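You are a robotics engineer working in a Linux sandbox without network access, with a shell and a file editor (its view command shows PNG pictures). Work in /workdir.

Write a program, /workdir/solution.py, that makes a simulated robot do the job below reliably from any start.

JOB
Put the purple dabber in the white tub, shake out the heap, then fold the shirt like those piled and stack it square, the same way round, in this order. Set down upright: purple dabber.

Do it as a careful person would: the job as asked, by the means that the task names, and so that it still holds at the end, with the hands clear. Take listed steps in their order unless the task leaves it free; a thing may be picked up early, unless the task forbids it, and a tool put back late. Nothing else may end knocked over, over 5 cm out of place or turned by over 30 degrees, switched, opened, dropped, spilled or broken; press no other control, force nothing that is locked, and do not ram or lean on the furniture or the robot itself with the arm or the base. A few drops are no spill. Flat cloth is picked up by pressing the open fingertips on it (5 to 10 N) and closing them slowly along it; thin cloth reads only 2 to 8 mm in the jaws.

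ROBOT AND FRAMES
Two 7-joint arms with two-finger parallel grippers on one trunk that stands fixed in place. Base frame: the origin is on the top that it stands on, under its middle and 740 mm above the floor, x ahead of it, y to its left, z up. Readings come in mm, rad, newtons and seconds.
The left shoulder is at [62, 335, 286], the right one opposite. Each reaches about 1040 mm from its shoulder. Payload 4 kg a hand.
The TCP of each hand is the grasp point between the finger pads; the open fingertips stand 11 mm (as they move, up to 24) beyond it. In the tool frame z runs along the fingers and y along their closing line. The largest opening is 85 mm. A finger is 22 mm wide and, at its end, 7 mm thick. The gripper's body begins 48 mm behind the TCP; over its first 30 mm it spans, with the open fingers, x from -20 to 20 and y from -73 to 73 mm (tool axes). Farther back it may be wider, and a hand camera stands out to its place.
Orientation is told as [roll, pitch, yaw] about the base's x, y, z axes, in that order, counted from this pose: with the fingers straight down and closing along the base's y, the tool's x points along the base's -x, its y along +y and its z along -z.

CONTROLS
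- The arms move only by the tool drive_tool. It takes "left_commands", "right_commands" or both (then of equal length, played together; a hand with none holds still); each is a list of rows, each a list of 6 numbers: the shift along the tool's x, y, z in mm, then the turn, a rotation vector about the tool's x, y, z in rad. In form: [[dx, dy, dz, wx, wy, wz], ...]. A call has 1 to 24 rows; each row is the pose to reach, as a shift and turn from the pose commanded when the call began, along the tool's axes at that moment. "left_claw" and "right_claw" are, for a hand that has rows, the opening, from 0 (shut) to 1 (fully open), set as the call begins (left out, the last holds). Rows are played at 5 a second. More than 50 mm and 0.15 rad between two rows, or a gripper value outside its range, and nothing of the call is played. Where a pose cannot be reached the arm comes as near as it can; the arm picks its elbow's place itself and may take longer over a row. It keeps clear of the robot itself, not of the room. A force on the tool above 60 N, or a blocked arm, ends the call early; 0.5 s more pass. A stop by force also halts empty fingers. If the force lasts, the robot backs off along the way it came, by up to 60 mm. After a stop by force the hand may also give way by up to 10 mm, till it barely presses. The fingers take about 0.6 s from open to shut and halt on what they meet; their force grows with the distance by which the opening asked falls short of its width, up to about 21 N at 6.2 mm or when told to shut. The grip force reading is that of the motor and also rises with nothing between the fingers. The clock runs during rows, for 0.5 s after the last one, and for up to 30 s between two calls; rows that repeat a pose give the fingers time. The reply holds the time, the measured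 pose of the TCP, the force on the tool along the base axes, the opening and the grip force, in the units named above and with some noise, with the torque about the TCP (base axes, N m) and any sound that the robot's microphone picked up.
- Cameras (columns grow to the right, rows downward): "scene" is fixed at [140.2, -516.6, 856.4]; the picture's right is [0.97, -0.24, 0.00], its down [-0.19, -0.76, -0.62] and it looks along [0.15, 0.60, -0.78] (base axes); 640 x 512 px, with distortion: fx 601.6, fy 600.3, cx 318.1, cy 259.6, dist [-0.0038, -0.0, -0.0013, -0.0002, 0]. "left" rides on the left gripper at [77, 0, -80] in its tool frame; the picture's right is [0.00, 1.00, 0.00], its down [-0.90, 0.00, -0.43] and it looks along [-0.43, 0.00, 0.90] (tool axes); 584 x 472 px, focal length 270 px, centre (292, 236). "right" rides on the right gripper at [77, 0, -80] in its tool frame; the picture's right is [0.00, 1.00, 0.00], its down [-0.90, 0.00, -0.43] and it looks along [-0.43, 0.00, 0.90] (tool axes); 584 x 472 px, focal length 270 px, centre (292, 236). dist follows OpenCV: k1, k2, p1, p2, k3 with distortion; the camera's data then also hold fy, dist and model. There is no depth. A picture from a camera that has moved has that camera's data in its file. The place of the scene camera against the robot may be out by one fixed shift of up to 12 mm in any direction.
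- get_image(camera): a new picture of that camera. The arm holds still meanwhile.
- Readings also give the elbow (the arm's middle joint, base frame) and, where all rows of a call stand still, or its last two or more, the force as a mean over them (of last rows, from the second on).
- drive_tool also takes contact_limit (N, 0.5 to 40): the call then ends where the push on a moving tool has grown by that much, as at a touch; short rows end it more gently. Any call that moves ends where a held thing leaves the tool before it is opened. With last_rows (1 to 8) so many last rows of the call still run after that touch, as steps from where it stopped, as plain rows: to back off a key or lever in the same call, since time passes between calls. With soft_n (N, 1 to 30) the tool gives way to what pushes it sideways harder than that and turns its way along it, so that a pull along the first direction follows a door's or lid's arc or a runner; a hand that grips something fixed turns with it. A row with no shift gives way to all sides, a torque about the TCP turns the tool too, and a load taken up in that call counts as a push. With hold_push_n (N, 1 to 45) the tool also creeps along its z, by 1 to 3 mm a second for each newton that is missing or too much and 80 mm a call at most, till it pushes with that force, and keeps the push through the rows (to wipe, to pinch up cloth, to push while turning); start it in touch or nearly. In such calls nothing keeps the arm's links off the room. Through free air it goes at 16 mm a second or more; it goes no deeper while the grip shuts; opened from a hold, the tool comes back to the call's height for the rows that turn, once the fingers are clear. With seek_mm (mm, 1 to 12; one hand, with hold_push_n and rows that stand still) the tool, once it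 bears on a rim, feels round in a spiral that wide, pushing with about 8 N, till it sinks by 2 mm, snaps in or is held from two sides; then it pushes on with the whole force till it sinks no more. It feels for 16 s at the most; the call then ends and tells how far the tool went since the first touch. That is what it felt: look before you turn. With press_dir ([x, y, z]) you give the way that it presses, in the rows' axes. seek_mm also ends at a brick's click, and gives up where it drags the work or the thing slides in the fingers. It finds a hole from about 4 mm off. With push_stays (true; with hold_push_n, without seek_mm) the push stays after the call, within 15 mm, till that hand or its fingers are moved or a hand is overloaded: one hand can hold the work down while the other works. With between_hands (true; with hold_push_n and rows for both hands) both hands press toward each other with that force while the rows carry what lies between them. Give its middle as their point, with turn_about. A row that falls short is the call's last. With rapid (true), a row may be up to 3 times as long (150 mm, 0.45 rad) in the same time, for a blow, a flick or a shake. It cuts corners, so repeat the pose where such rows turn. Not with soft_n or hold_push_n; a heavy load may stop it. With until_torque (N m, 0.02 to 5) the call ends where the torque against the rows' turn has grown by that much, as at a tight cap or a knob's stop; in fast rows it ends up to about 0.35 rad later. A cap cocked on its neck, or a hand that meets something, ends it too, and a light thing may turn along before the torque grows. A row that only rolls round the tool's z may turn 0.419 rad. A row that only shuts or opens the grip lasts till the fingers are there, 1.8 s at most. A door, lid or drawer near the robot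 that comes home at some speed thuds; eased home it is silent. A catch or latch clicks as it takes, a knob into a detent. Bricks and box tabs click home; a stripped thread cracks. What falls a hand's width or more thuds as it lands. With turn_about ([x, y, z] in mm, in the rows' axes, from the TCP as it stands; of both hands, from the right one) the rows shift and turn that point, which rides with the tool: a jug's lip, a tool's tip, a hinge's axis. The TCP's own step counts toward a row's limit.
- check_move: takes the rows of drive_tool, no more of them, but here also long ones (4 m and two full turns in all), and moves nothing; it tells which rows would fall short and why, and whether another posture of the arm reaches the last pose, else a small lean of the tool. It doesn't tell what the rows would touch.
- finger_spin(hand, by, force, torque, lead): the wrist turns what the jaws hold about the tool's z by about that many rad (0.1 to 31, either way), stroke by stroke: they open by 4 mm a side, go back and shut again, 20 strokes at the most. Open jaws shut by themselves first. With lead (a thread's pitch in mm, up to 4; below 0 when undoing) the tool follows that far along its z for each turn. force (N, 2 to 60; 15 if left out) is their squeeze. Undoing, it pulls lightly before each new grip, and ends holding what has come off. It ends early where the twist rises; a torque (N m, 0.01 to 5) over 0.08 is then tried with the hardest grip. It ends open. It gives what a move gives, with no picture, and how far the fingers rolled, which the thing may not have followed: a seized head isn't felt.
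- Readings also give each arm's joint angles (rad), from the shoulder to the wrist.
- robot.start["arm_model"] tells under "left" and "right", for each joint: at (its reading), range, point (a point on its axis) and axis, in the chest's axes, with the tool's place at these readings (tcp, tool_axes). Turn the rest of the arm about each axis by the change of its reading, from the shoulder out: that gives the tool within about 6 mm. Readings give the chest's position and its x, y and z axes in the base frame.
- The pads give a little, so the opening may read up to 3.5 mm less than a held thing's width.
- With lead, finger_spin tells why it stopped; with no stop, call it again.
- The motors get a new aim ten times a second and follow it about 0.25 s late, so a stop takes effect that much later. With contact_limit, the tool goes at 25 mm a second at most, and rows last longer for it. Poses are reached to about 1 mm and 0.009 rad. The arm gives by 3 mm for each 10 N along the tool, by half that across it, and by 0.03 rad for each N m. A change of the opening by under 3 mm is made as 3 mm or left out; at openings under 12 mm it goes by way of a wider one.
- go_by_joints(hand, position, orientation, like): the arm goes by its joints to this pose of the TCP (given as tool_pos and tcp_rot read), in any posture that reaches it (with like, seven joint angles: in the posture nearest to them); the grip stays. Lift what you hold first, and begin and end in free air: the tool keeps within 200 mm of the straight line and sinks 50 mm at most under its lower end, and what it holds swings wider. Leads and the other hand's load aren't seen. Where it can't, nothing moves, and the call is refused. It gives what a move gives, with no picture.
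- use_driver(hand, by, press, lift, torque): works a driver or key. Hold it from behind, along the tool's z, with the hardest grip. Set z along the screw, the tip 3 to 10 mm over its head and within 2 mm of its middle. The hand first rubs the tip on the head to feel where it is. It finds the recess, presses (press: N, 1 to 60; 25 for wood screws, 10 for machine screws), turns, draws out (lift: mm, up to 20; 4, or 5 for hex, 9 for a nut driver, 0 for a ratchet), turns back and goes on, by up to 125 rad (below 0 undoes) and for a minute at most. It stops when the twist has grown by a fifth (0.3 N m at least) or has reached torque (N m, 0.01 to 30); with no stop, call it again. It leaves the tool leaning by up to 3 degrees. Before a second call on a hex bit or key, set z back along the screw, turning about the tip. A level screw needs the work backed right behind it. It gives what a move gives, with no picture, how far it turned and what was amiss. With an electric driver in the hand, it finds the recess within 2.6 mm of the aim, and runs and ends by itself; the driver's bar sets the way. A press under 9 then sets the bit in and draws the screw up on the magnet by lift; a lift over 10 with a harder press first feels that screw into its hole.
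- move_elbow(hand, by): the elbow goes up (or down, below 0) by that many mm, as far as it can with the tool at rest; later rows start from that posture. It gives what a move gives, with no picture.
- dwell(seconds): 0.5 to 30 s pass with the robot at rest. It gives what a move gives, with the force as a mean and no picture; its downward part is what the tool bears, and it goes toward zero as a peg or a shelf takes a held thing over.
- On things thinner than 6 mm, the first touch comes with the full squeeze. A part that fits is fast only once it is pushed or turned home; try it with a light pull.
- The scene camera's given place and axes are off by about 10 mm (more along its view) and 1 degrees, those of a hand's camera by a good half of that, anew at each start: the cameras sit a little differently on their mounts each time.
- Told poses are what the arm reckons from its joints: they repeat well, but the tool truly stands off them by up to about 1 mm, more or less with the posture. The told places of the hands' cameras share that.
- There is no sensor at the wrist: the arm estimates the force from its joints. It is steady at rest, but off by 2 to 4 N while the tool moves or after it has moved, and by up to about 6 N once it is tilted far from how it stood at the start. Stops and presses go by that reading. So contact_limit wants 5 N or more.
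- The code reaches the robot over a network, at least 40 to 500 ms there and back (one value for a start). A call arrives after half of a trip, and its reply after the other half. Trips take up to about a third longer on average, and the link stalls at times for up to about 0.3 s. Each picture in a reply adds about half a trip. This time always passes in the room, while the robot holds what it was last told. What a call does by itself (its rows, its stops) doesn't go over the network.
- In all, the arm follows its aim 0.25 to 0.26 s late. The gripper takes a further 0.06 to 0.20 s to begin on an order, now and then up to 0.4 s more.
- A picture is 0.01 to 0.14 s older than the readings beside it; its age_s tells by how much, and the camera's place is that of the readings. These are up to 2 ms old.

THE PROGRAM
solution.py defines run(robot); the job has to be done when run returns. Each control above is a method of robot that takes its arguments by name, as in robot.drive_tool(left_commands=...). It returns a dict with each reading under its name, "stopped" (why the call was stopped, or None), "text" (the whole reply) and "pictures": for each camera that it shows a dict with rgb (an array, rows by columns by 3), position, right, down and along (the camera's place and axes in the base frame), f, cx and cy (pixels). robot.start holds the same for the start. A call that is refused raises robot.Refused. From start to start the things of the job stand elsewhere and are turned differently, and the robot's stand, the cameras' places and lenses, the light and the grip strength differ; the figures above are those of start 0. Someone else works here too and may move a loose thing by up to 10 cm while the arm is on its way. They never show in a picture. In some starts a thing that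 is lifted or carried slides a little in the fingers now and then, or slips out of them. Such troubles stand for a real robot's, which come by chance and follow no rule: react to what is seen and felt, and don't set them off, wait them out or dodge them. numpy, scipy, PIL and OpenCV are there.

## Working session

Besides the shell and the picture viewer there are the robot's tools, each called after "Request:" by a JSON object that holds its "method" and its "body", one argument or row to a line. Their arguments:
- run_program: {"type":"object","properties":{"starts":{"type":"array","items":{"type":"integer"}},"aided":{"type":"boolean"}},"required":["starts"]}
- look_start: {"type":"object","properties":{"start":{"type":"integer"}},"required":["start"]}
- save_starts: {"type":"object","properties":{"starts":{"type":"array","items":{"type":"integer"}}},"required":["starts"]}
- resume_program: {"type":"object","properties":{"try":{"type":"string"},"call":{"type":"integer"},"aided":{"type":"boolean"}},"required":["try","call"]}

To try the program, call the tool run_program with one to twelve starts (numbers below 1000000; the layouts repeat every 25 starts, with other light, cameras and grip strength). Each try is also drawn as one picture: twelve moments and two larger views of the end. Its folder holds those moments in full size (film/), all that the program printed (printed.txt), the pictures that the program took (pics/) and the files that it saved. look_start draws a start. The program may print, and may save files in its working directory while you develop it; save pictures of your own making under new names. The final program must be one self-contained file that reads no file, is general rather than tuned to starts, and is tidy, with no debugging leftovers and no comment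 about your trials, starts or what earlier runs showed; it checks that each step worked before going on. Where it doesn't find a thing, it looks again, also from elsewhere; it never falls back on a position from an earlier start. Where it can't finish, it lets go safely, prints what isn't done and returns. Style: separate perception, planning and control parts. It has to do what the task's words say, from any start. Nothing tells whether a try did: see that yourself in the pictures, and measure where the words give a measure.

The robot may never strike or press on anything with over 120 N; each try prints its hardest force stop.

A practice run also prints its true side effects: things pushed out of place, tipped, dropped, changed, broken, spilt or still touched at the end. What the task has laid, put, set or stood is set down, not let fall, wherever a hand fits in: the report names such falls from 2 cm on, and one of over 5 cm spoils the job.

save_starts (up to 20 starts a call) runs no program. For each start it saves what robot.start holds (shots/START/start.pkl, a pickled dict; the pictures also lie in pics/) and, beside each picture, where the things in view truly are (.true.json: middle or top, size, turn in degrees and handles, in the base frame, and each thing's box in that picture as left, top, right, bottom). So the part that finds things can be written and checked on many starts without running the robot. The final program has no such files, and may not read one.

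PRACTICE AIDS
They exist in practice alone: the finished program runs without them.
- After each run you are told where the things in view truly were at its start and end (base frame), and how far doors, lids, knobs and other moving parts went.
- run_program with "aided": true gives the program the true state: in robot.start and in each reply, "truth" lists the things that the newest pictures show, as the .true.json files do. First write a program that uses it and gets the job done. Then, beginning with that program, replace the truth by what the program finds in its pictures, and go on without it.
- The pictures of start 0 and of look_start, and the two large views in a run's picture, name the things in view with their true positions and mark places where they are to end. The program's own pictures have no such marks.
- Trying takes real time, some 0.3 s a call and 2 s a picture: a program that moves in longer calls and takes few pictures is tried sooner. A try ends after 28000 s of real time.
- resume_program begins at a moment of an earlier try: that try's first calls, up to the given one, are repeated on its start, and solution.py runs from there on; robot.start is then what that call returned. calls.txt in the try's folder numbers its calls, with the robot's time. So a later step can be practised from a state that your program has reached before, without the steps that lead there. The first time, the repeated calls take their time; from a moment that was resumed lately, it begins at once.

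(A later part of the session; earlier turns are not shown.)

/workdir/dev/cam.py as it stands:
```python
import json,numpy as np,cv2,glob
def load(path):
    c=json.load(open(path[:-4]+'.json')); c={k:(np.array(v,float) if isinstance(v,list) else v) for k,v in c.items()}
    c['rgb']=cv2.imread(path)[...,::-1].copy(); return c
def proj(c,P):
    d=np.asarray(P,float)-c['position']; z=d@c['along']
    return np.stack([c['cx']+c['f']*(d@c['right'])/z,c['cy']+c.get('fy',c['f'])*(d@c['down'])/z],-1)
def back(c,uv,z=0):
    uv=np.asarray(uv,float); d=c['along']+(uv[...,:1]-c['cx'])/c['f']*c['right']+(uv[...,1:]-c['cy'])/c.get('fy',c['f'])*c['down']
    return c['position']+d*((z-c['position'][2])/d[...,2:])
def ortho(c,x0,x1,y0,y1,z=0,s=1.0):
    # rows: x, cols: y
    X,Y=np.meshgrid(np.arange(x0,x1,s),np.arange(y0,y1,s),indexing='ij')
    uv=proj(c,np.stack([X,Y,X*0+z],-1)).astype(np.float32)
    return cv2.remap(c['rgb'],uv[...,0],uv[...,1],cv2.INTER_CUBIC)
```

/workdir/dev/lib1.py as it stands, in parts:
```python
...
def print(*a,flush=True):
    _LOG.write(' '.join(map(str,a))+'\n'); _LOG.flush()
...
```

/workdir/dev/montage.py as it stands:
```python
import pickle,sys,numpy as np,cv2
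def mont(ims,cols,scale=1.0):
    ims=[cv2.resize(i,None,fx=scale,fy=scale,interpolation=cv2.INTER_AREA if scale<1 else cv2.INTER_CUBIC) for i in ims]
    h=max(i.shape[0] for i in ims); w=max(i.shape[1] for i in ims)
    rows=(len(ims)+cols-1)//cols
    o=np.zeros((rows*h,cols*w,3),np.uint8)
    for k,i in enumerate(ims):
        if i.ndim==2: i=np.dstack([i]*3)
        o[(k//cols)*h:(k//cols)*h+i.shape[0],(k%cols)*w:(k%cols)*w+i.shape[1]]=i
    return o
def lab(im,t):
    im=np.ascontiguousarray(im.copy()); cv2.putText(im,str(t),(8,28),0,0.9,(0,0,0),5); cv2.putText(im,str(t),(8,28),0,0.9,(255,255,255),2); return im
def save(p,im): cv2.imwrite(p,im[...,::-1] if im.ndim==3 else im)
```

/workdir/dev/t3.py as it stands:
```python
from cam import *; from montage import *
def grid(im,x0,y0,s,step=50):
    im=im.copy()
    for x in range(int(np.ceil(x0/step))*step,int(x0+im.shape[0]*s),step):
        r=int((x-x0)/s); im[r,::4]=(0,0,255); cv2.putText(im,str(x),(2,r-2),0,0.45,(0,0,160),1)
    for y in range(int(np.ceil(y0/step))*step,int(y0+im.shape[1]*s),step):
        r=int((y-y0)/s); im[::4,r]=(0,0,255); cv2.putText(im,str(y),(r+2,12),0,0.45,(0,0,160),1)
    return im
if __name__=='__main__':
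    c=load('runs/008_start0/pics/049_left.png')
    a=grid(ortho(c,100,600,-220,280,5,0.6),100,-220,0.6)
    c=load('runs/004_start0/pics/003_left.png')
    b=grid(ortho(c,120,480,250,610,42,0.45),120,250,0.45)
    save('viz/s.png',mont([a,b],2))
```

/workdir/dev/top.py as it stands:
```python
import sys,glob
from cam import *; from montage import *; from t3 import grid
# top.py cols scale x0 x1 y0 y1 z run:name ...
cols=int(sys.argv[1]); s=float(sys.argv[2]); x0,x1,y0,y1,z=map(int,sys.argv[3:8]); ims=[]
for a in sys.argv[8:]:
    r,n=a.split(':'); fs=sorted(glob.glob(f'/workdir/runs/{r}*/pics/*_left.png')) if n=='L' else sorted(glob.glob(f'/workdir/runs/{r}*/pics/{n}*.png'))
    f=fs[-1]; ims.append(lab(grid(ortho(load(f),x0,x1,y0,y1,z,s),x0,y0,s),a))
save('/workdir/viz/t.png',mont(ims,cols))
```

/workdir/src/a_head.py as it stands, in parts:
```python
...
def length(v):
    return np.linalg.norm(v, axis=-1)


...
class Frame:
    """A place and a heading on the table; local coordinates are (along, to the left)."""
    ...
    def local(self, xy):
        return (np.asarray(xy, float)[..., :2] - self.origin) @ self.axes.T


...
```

View /workdir/viz/s.png

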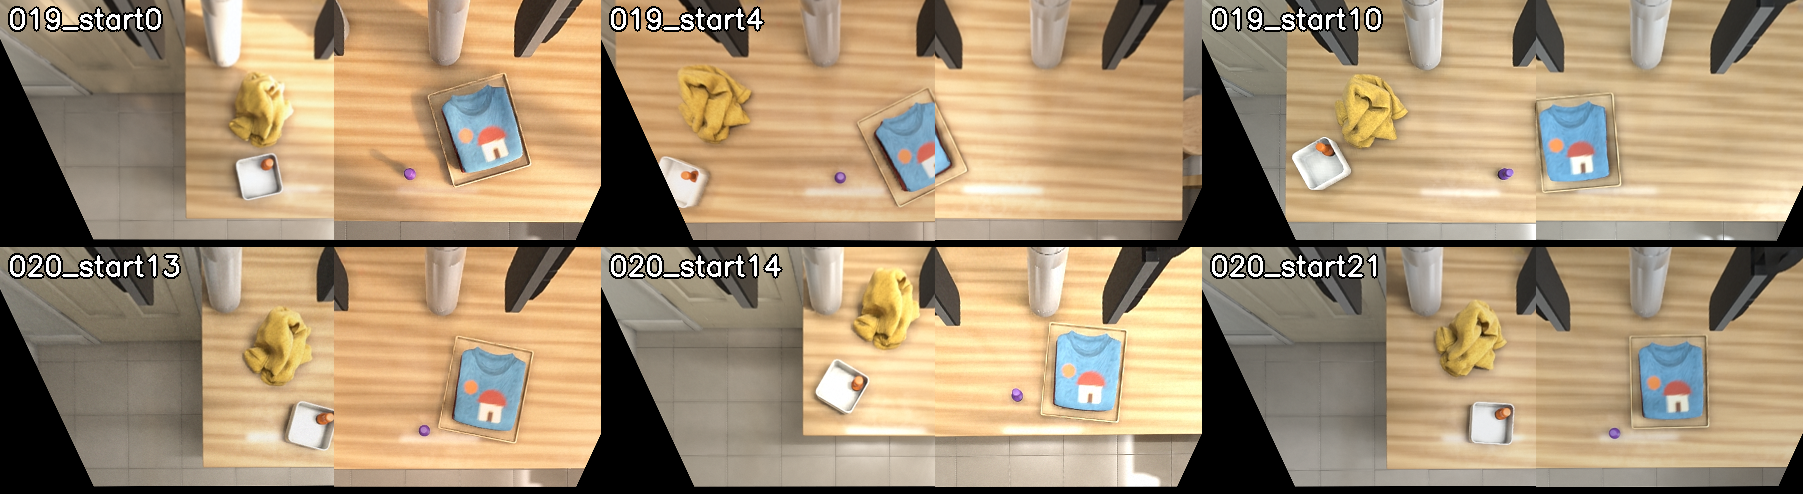

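View /workdir/start0/pics/000_scene.png

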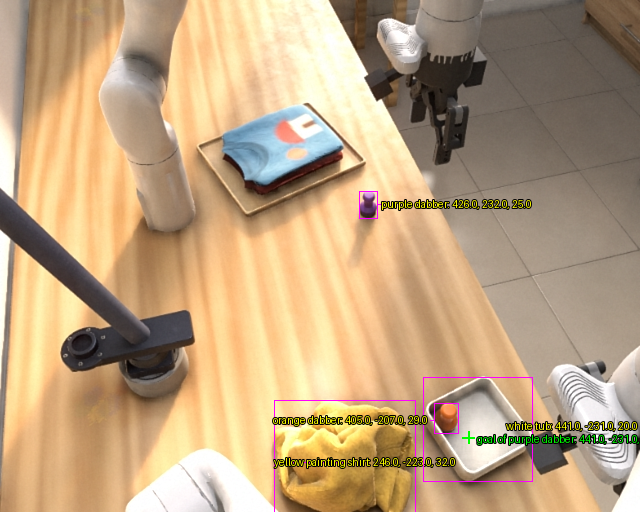

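```bash
cd /workdir && cat > dev/room.py <<'EOF'
import json,glob,numpy as np,cv2
from scipy import ndimage as ndi
exec(open('/workdir/src/a_head.py').read())
FRONT={7:515,8:515,9:515,22:515,14:461}; RIGHT={7:-395,8:-395,13:-395,14:-395,22:-395,24:-395}
def truth(k):
    T={}
    for f in glob.glob(f'/workdir/shots/{k}/pics/*.true.json'):
        d=json.load(open(f)); d=d if isinstance(d,list) else d.get('things',d)
        for t in d: T[t['name']]=t
    for f in glob.glob(f'/workdir/runs/0[12][90]_start{k}/truth.json'): T.update(json.load(open(f)))
    return T
def rectd(P,c,size,yaw):
    l=np.abs(Frame(np.array(c[:2]),yaw).local(P))-np.array(size[:2])/2
    return np.hypot(*np.maximum(l,0).transpose(2,0,1))+np.minimum(l.max(-1),0)
if __name__=='__main__':
  X,Y=np.meshgrid(np.arange(-200,800,5.),np.arange(-1100,1100,5.),indexing='ij'); P=np.stack([X,Y],-1)
  out=[(s,t) for s in np.linspace(20,440,15) for t in(-160,160)]+[(s,t) for s in(45,90,135,180) for t in(-205,205)]+[(s,t) for s in(15,440) for t in np.linspace(-160,160,9)]+[(s,t) for s in (120,230,340) for t in (-80,0,80)]
  out=np.array(out); loc=np.c_[220-out[:,0],out[:,1]]
  for k in range(25):
    T=truth(k)
    if 'white tub' not in T or 'shirt tray' not in T: print(k,'missing',list(T)); continue
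    tb,tr=T['white tub'],T['shirt tray']
    D=np.minimum(rectd(P,tb['centre'],tb['size'],tb['yaw'])-15,rectd(P,tr['centre'],tr['size'],tr['yaw'])+5)
    for c in((0,0),(60,330),(60,-330)): D=np.minimum(D,length(P-c)-70)
    D=np.minimum(D,FRONT.get(k,560)+10-X); D=np.minimum(D,Y-RIGHT.get(k,-950 if k in(4,10) else -430)+10); D=np.minimum(D,X-30)
    cx,cy=np.meshgrid(np.arange(200,450,10.),np.arange(-600,600,10.),indexing='ij'); C=np.stack([cx,cy],-1).reshape(-1,2)
    row=[]
    for th in range(0,360,15):
        W=C[:,None]+(loc@Frame(0,th).axes)[None]
        d=ndi.map_coordinates(D,[(W[...,0]+200)/5,(W[...,1]+1100)/5],order=1).min(1); row.append(d.max())
    print(f'{k:2d}',' '.join(f'{v:3.0f}' for v in row))
  print('th',' '.join(f'{v:3.0f}' for v in range(0,360,15)))
EOF
python3 dev/room.py
```

```text
 0  27  21   2  -5   2   4   7  29   9 -13 -26  -1  33  21   2  -9 -24 -12   8  29   9  -3 -13   1
 1  -1  -3  -6   1   7   9  -2  -7 -16 -19 -13  -6  18   8  -9 -10 -15 -11   4  -2  -8 -18 -11  -0
 2  35  21  -4  -3  -3   6  25  35   5 -19 -15  13  37  21   2 -17 -13   1  27  34  11 -13 -16   9
 3  18  17  -8   1  11  14  17  12   4 -18 -17   6  35  17  -1 -17 -18   2  12  18  11  -3  -8   3
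 4  38  21   2   1  11  23  38  39  11   1   2  21  30  20   2   1  11  39  35  25  11   1   2  21
 5  35  13  -6   1  11  20  33  29   1 -17 -11  13  37  16  -4 -13  -3  12  28  36  11  -9  -9  11
 6  35  20   2   1  11  23  41  39   8 -17 -11  16  37  21   2 -16  -8  13  41  39  11  -3 -11  11
7 missing ['purple dabber', 'dabber tub', 'yellow painting shirt', 'white tub', 'orange dabber', 'folded blue painting shirt']
8 missing ['purple dabber', 'dabber tub', 'yellow painting shirt', 'white tub', 'orange dabber', 'folded blue painting shirt', 'folded red painting shirt']
 9  12  -4 -21 -24 -10   4  26  17 -14 -25 -26  -9  15   1 -18 -32 -31  -1  20  19 -10 -24 -21 -14
10  38  21   2   1  11  23  38  39  11   1   2  21  30  20   2   1  11  39  35  25  11   1   2  21
11  33   9   2   1  11  34  35  19  11   1   2  21  35   6   2   1  11  37  29  18   5   1   2  21
12 missing ['purple dabber', 'dabber tub', 'yellow painting shirt', 'white tub', 'orange dabber']
13 -21 -19 -22 -12 -19  -5 -15 -21 -23 -24 -22 -23  -5  -9  -8 -22 -21 -18 -20 -25 -24 -19 -21 -20
14 missing ['purple dabber', 'dabber tub', 'yellow painting shirt', 'orange dabber', 'white tub', 'folded blue painting shirt', 'folded red painting shirt']
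15  13   5  -6  -4   6   9   1   1  -7 -22 -20  -9  29  21   1 -17 -26 -19  -2   4  -1 -10 -19  -8
16  35  21   2   1  11  26  35  29  11 -13 -12   6  37  21   2  -9  -7  10  32  33  11   1   2   5
17  35  21  -1   1   9  15  39  39  11 -19 -11  16  37  21   2 -15  -9  19  41  39  11  -3 -16  11
18  35  17   2   1  11  37  46  34   1 -17  -1  19  37  19  -1 -17   1  34  46  37  11   1   2  13
19  35  20   1   1  11  35  53  39   8 -12  -7  16  37  21   2  -8  -1  20  45  39  11   1  -8  11
20  -7  -5 -11 -17   1   4 -11 -11 -15 -22 -24 -15  18  21  -1 -17 -25 -25 -13  -4  -7  -9 -11  -8
21 -21 -25 -19 -29 -15  -9 -18 -21 -22 -24 -22 -24 -10   5 -11 -25 -23 -19 -18 -21 -20 -21 -18 -23
22   9  -4 -21 -27 -14 -13   1  10 -14 -24 -28 -19  15   1 -18 -24 -30 -16   8   8 -10 -24 -21 -14
23  35  21  -2  -3   9  37  55  39  11 -18  -1  21  37  21   2 -15   1  37  45  39  11   1   2  17
24 missing ['purple dabber', 'dabber tub', 'yellow painting shirt', 'orange dabber', 'white tub', 'folded blue painting shirt', 'folded red painting shirt']
th   0  15  30  45  60  75  90 105 120 135 150 165 180 195 210 225 240 255 270 285 300 315 330 345
```

```bash
cd /workdir && cat > dev/ds.py <<'EOF'
import glob,json,sys
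sys.path.insert(0,'/workdir/dev')
from cam import load
from montage import *
def runs(): return {int(d.split('start')[1]):d for d in glob.glob('/workdir/runs/019_*')+glob.glob('/workdir/runs/020_*')}
def pics(k):
    fs=sorted(f for f in glob.glob(runs()[k]+'/pics/*.png') if not f.split('/')[-1].startswith('000'))
    return dict(zip(('sl','sr','p1','p2','heap','dab','tub'),map(load,fs)))
def truth(k):
    T={}
    for f in glob.glob(f'/workdir/shots/{k}/pics/*.true.json'):
        d=json.load(open(f)); d=d if isinstance(d,list) else d.get('things',d)
        for t in d: T[t['name']]=t
    for f in glob.glob(f'/workdir/runs/0[12][90]_start{k}/truth.json'): T.update(json.load(open(f)))
    return T
EOF
python3 - <<'EOF'
import sys; sys.path.insert(0,'/workdir/dev')
from ds import *
ims=[]
for k in (0,3,7,14,22,24):
    P=pics(k)
    for n in ('sr','p1','heap','dab','tub'):
        if n in P: ims.append(lab(P[n]['rgb'][:330],f'{k} {n}'))
save('/workdir/viz/s.png',mont(ims,5,0.66))
print({k:v for k,v in P['sr'].items() if k!='rgb'})
EOF
```

```text
{'position': array([ 477.2, -299.2,  497.7]), 'right': array([ 0.004 , -1.    ,  0.0024]), 'down': array([-0.9005, -0.0025,  0.4348]), 'along': array([-0.4348, -0.004 , -0.9005]), 'f': 269.7, 'cx': 292.0, 'cy': 236.0, 'age_s': 0.113}
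```

View /workdir/viz/s.png

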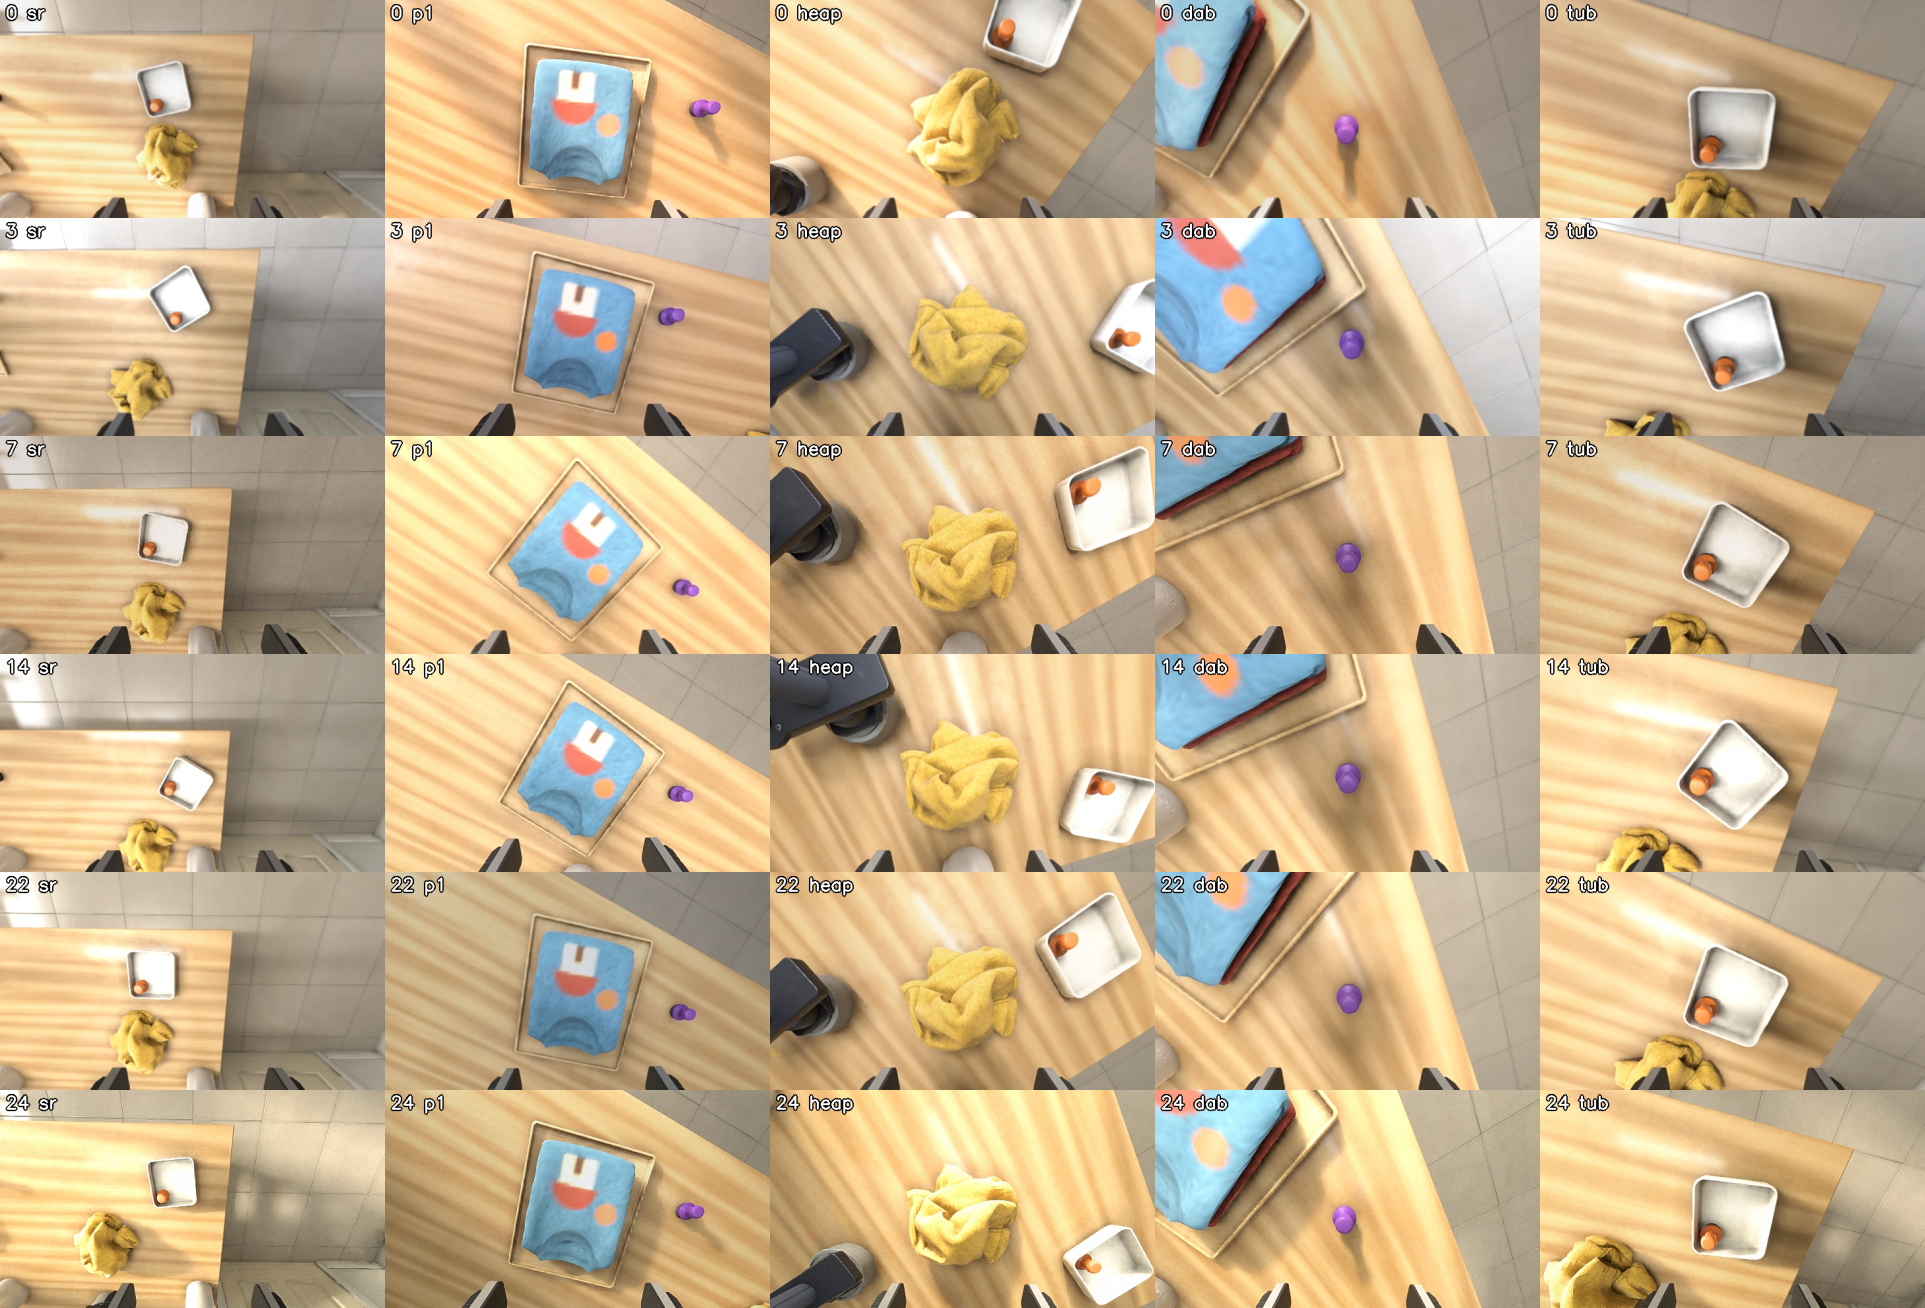

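```bash
cd /workdir && cat > dev/c3.py <<'EOF'
import sys; sys.path.insert(0,'/workdir/dev')
from ds import *
from scipy import ndimage
def classes(rgb):
    r,g,b=cv2.GaussianBlur(rgb.astype(np.float32),(0,0),0.8).transpose(2,0,1)
    warm=(r>g+8)&(g>b+15)&(g>110)&(r<250)&(r-g<1.1*(g-b))
    tan=(g-b)/np.minimum(1,(g+5)/175)
    wood=np.percentile(tan[warm],30)
    y=(tan>wood+27)&(r-g<0.75*(g-b))&(g>40)&(r>g-8)
    return y,wood,tan
ims=[]
for k in sorted(runs()):
    P=pics(k); c=P.get('heap',P['sr']); y,w,tan=classes(c['rgb'])
    im=c['rgb'].copy(); cs,_=cv2.findContours(y.astype(np.uint8),cv2.RETR_LIST,cv2.CHAIN_APPROX_NONE); cv2.drawContours(im,cs,-1,(0,0,255),1)
    ims.append(lab(im[50:310,150:450],f'{k} {w:.0f} {np.median(tan[y]):.0f}'))
save('/workdir/viz/s.png',mont(ims,6,1.0))
EOF
python3 dev/c3.py
```

```text
(no output)
```

View /workdir/viz/s.png

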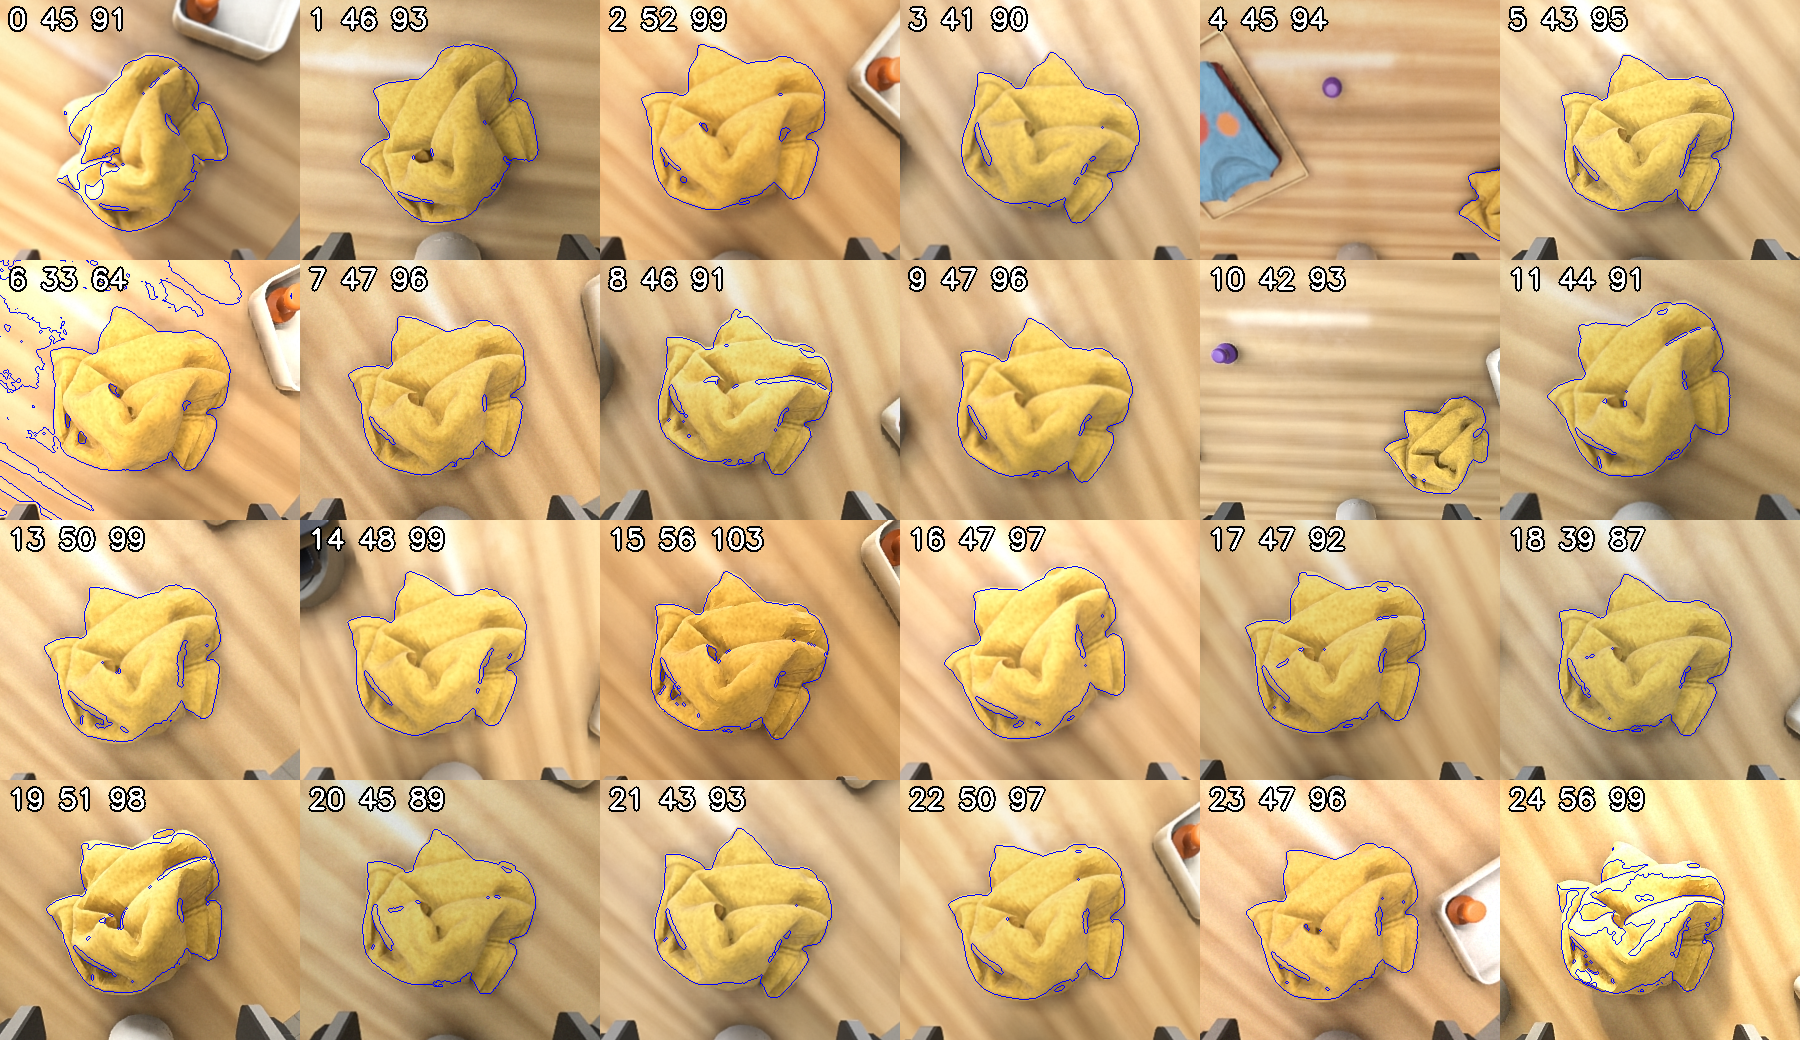

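```bash
cd /workdir && cat > dev/c4.py <<'EOF'
import sys; sys.path.insert(0,'/workdir/dev')
from ds import *
ims=[];hs=[]
for k,n in ((0,'heap'),(6,'heap'),(24,'heap'),(8,'heap'),(15,'heap'),(0,'sr')):
    c=pics(k)[n]; rgb=c['rgb']; r,g,b=cv2.GaussianBlur(rgb.astype(np.float32),(0,0),0.8).transpose(2,0,1)[:,:290]
    ims.append(lab(rgb[:300,140:440],k))
    for X,Y in ((g,g-b),(r-g,g-b)):
        H,_,_=np.histogram2d(Y.ravel(),X.ravel(),bins=[150,128 if X is g else 150],range=[[0,150],[0,256] if X is g else [-20,130]])
        im=cv2.applyColorMap(np.uint8(np.clip(np.log1p(H)*45,0,255))[::-1],cv2.COLORMAP_TURBO)[...,::-1]
        ims.append(cv2.resize(im,(300,300),interpolation=cv2.INTER_NEAREST))
save('/workdir/viz/s.png',mont(ims,6,1.0))
EOF
python3 dev/c4.py
```

```text
(no output)
```

View /workdir/viz/s.png

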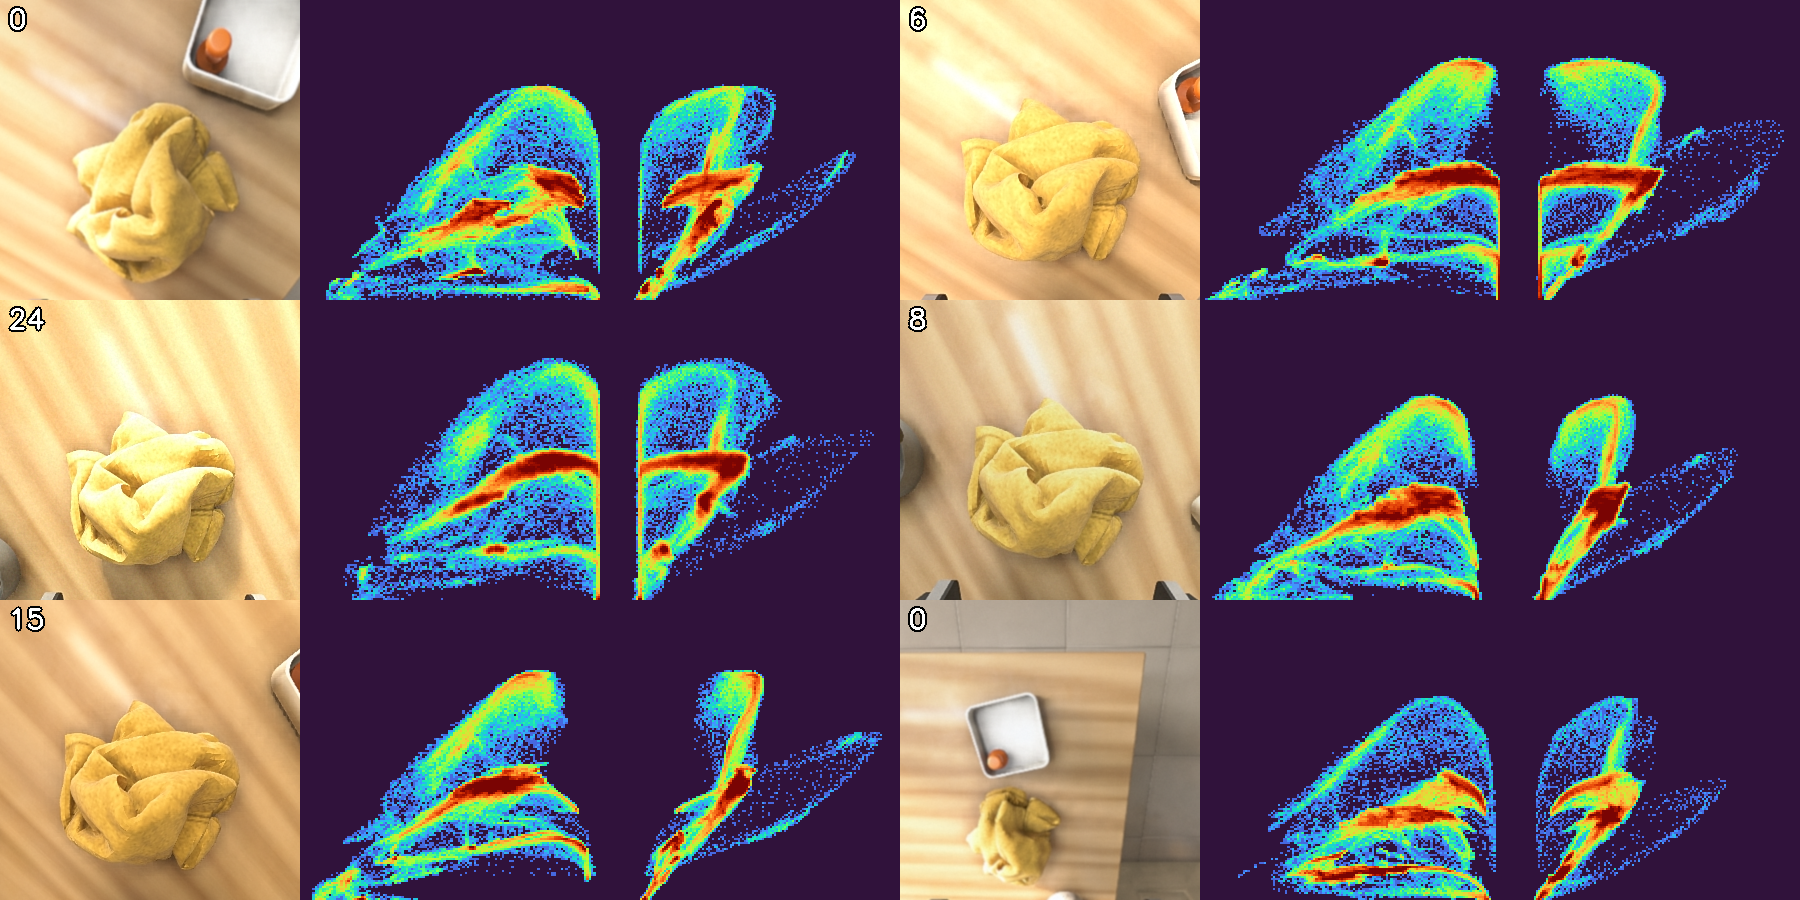

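```bash
cd /workdir && cat > dev/c5.py <<'EOF'
import sys,time; sys.path.insert(0,'/workdir/dev')
from ds import *
from scipy import ndimage
def disc(r): return cv2.getStructuringElement(cv2.MORPH_ELLIPSE,(2*r+1,2*r+1))
def largest(m):
    l,n=ndimage.label(m); 
    return l==1+np.argmax(np.bincount(l.ravel())[1:]) if n else m
def classes(rgb):
    r,g,b=cv2.GaussianBlur(rgb.astype(np.float32),(0,0),0.8).transpose(2,0,1)
    tan=(g-b)/np.minimum(1,(g+5)/180)
    warm=(r>g)&(g>b+28)&(g>120)&(g<245)&(r-g<1.1*(g-b))
    low=np.percentile(tan[warm],25)
    wood=np.percentile(tan[warm&(tan<low+30)],90)
    y=(tan>wood+17)&(r-g<0.75*(g-b))&(g>40)&(r>g-8)
    return y,wood,tan,(r,g,b)
def shirt(rgb):
    y,w,tan,(r,g,b)=classes(rgb)
    y=largest(cv2.morphologyEx(y.astype(np.uint8),cv2.MORPH_CLOSE,disc(3))>0)
    y=ndimage.binary_fill_holes(y)
    d=ndimage.distance_transform_edt(~y); di=ndimage.distance_transform_edt(y)
    m=np.full(y.shape,cv2.GC_BGD,np.uint8); m[d<25]=cv2.GC_PR_BGD; m[(d<25)&(g>246)]=cv2.GC_PR_FGD; m[y]=cv2.GC_PR_FGD; m[di>3]=cv2.GC_FGD
    sl=ndimage.find_objects((d<45).astype(int))[0]
    mm=m[sl].copy()
    cv2.grabCut(np.ascontiguousarray(rgb[sl]),mm,None,np.zeros((1,65)),np.zeros((1,65)),3,cv2.GC_INIT_WITH_MASK); m[sl]=mm
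    return y,ndimage.binary_fill_holes(largest(m%2==1)),w
if __name__=='__main__':
  ims=[]; t=time.time()
  for k in sorted(runs()):
    P=pics(k); c=P.get('heap',P['sr']); y,z,w=shirt(c['rgb'])
    im=c['rgb'].copy()
    for m,col in((y,(0,0,255)),(z,(255,0,0))):
        cs,_=cv2.findContours(m.astype(np.uint8),cv2.RETR_LIST,cv2.CHAIN_APPROX_NONE); cv2.drawContours(im,cs,-1,col,1)
    ims.append(lab(im[50:310,150:450],f'{k} {w:.0f}'))
  print(time.time()-t)
  save('/workdir/viz/s.png',mont(ims,6,1.0))
EOF
python3 dev/c5.py
```

```text
3.974165201187134
```

View /workdir/viz/s.png

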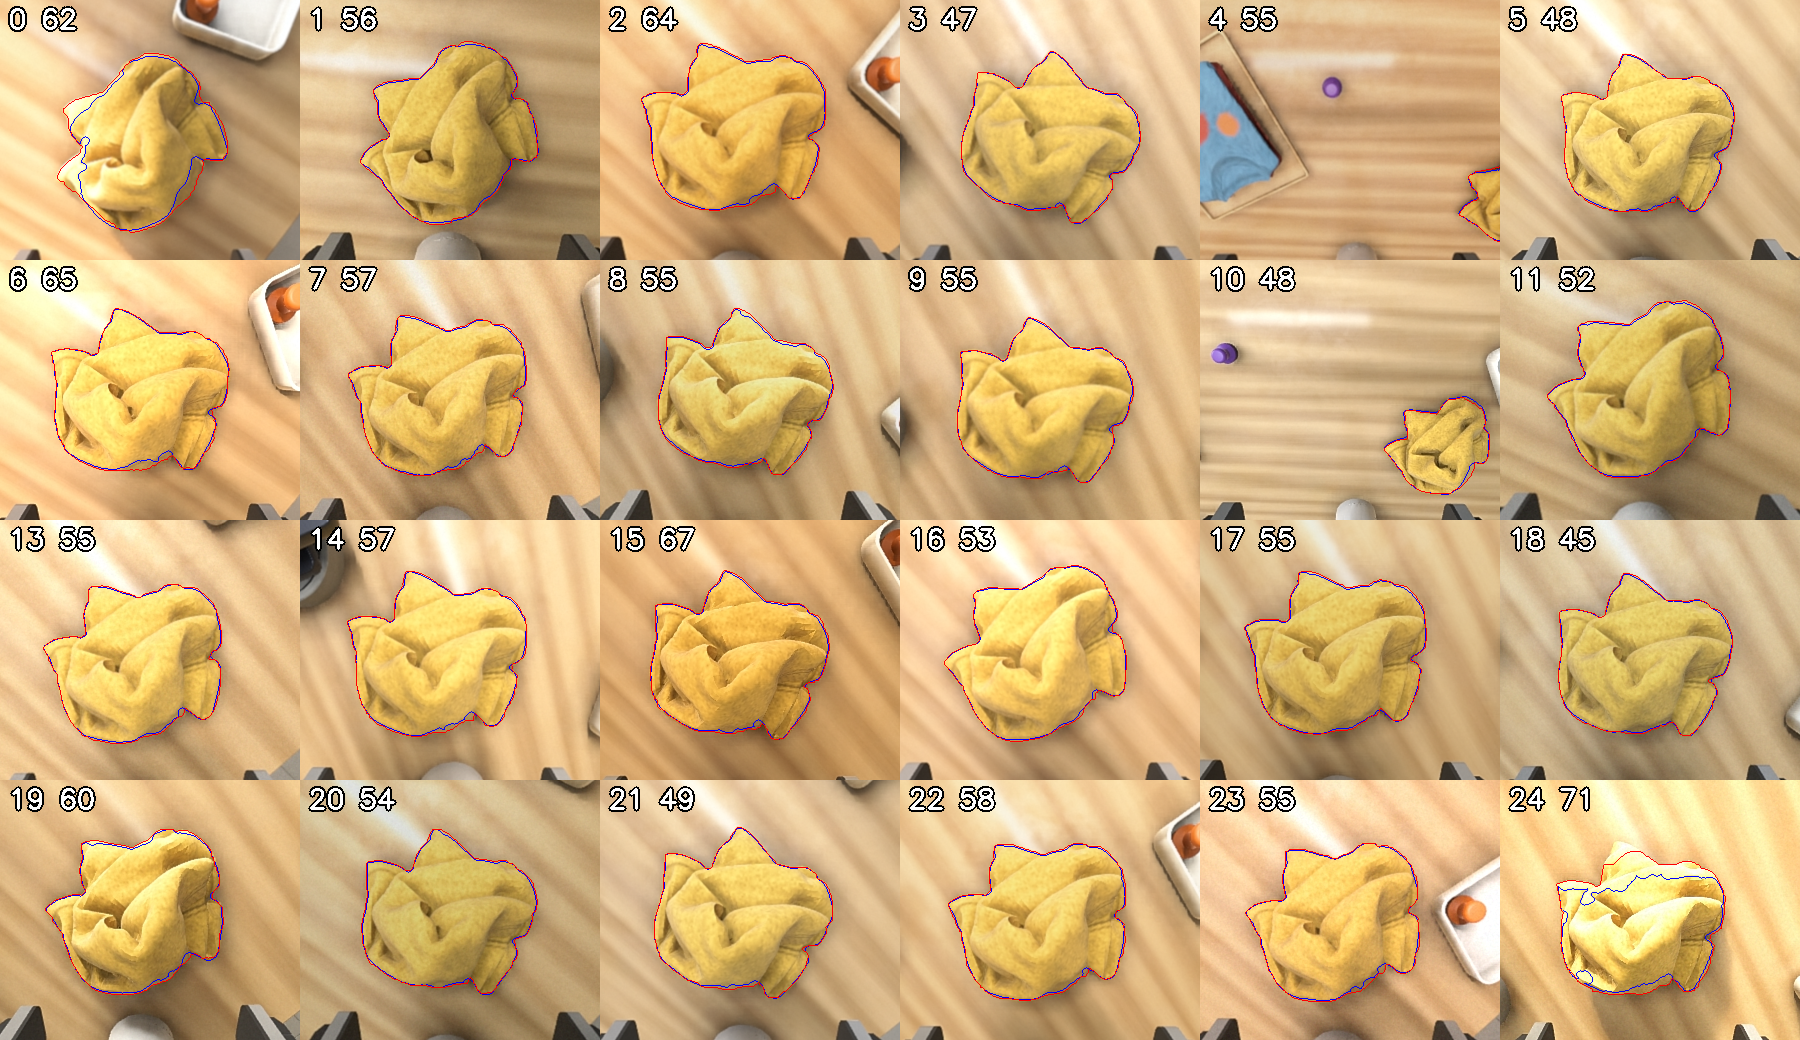

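```bash
cd /workdir && grep -l dist shots/*/pics/*left.json shots/*/pics/*right.json 2>/dev/null | wc -l; python3 - <<'EOF'
import sys; sys.path.insert(0,'/workdir/dev')
from ds import *
from cam import ortho,proj
from t3 import grid
import glob
print(sorted({(json.load(open(f))['f'],json.load(open(f))['cx']) for f in glob.glob('/workdir/shots/*/pics/*left.json')}))
ims=[]
for k in (1,3):
    c=pics(k)['heap']; t=truth(k)['yellow painting shirt']['centre']; x,y=int(t[0]),int(t[1])
    ims.append(grid(ortho(c,x-150,x+150,y-150,y+150,10,0.5),x-150,y-150,0.5))
sub=[]
for k in (0,1,2,3,5,7):
    c=load(f'/workdir/shots/{k}/pics/000_scene.png'); u,v=proj(c,truth(k)['purple dabber']['centre']).astype(int)
    sub.append(cv2.resize(c['rgb'][max(0,v-30):v+30,max(0,u-20):u+20],(200,300),interpolation=cv2.INTER_CUBIC))
ims.append(mont(sub,3))
save('/workdir/viz/s.png',mont(ims,3))
EOF
```

```text
0
[(269.7, 292.0)]
```

View /workdir/viz/s.png

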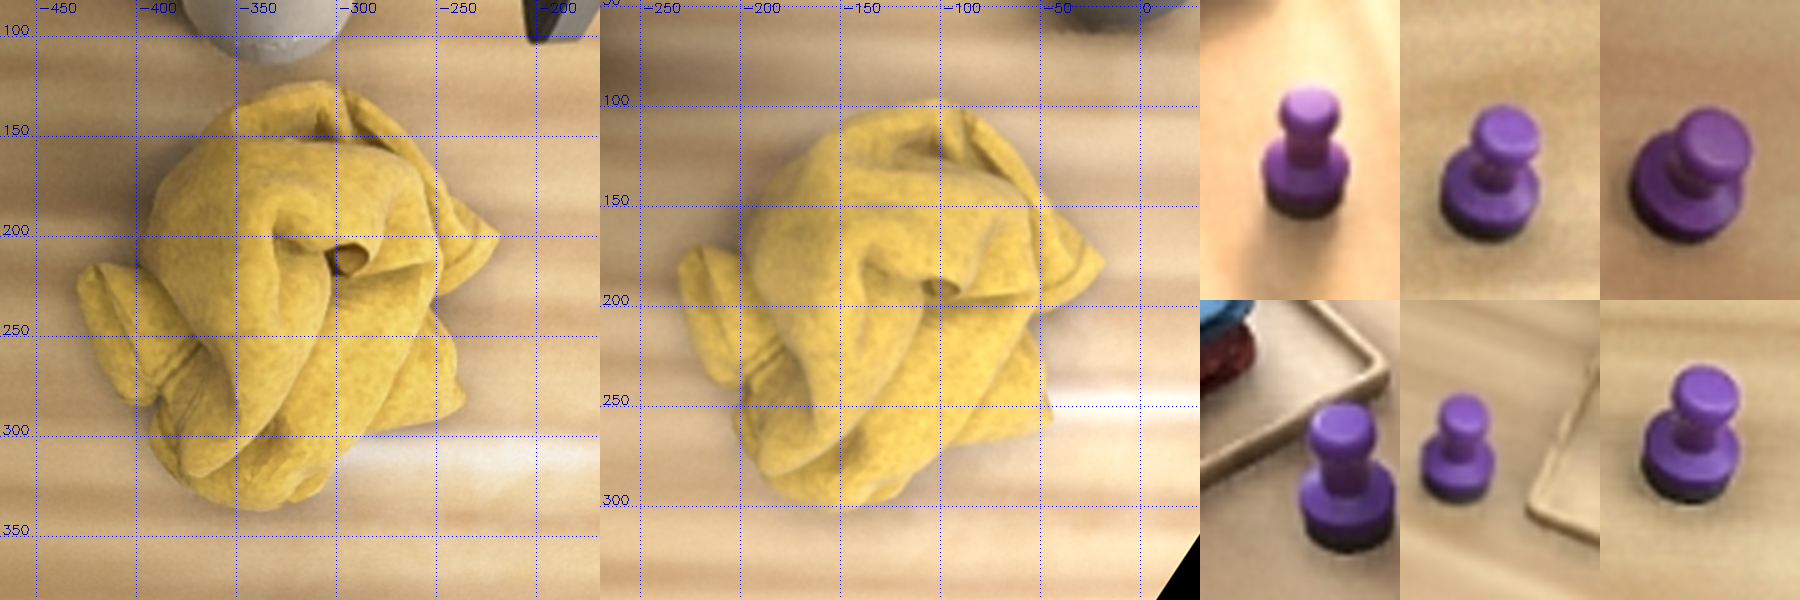

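```bash
cd /workdir && python3 dev/top.py 3 1.0 20 620 -280 320 0 007:L 008:L 010:L 014:L 015:L 018:L
```

```text
(no output)
```

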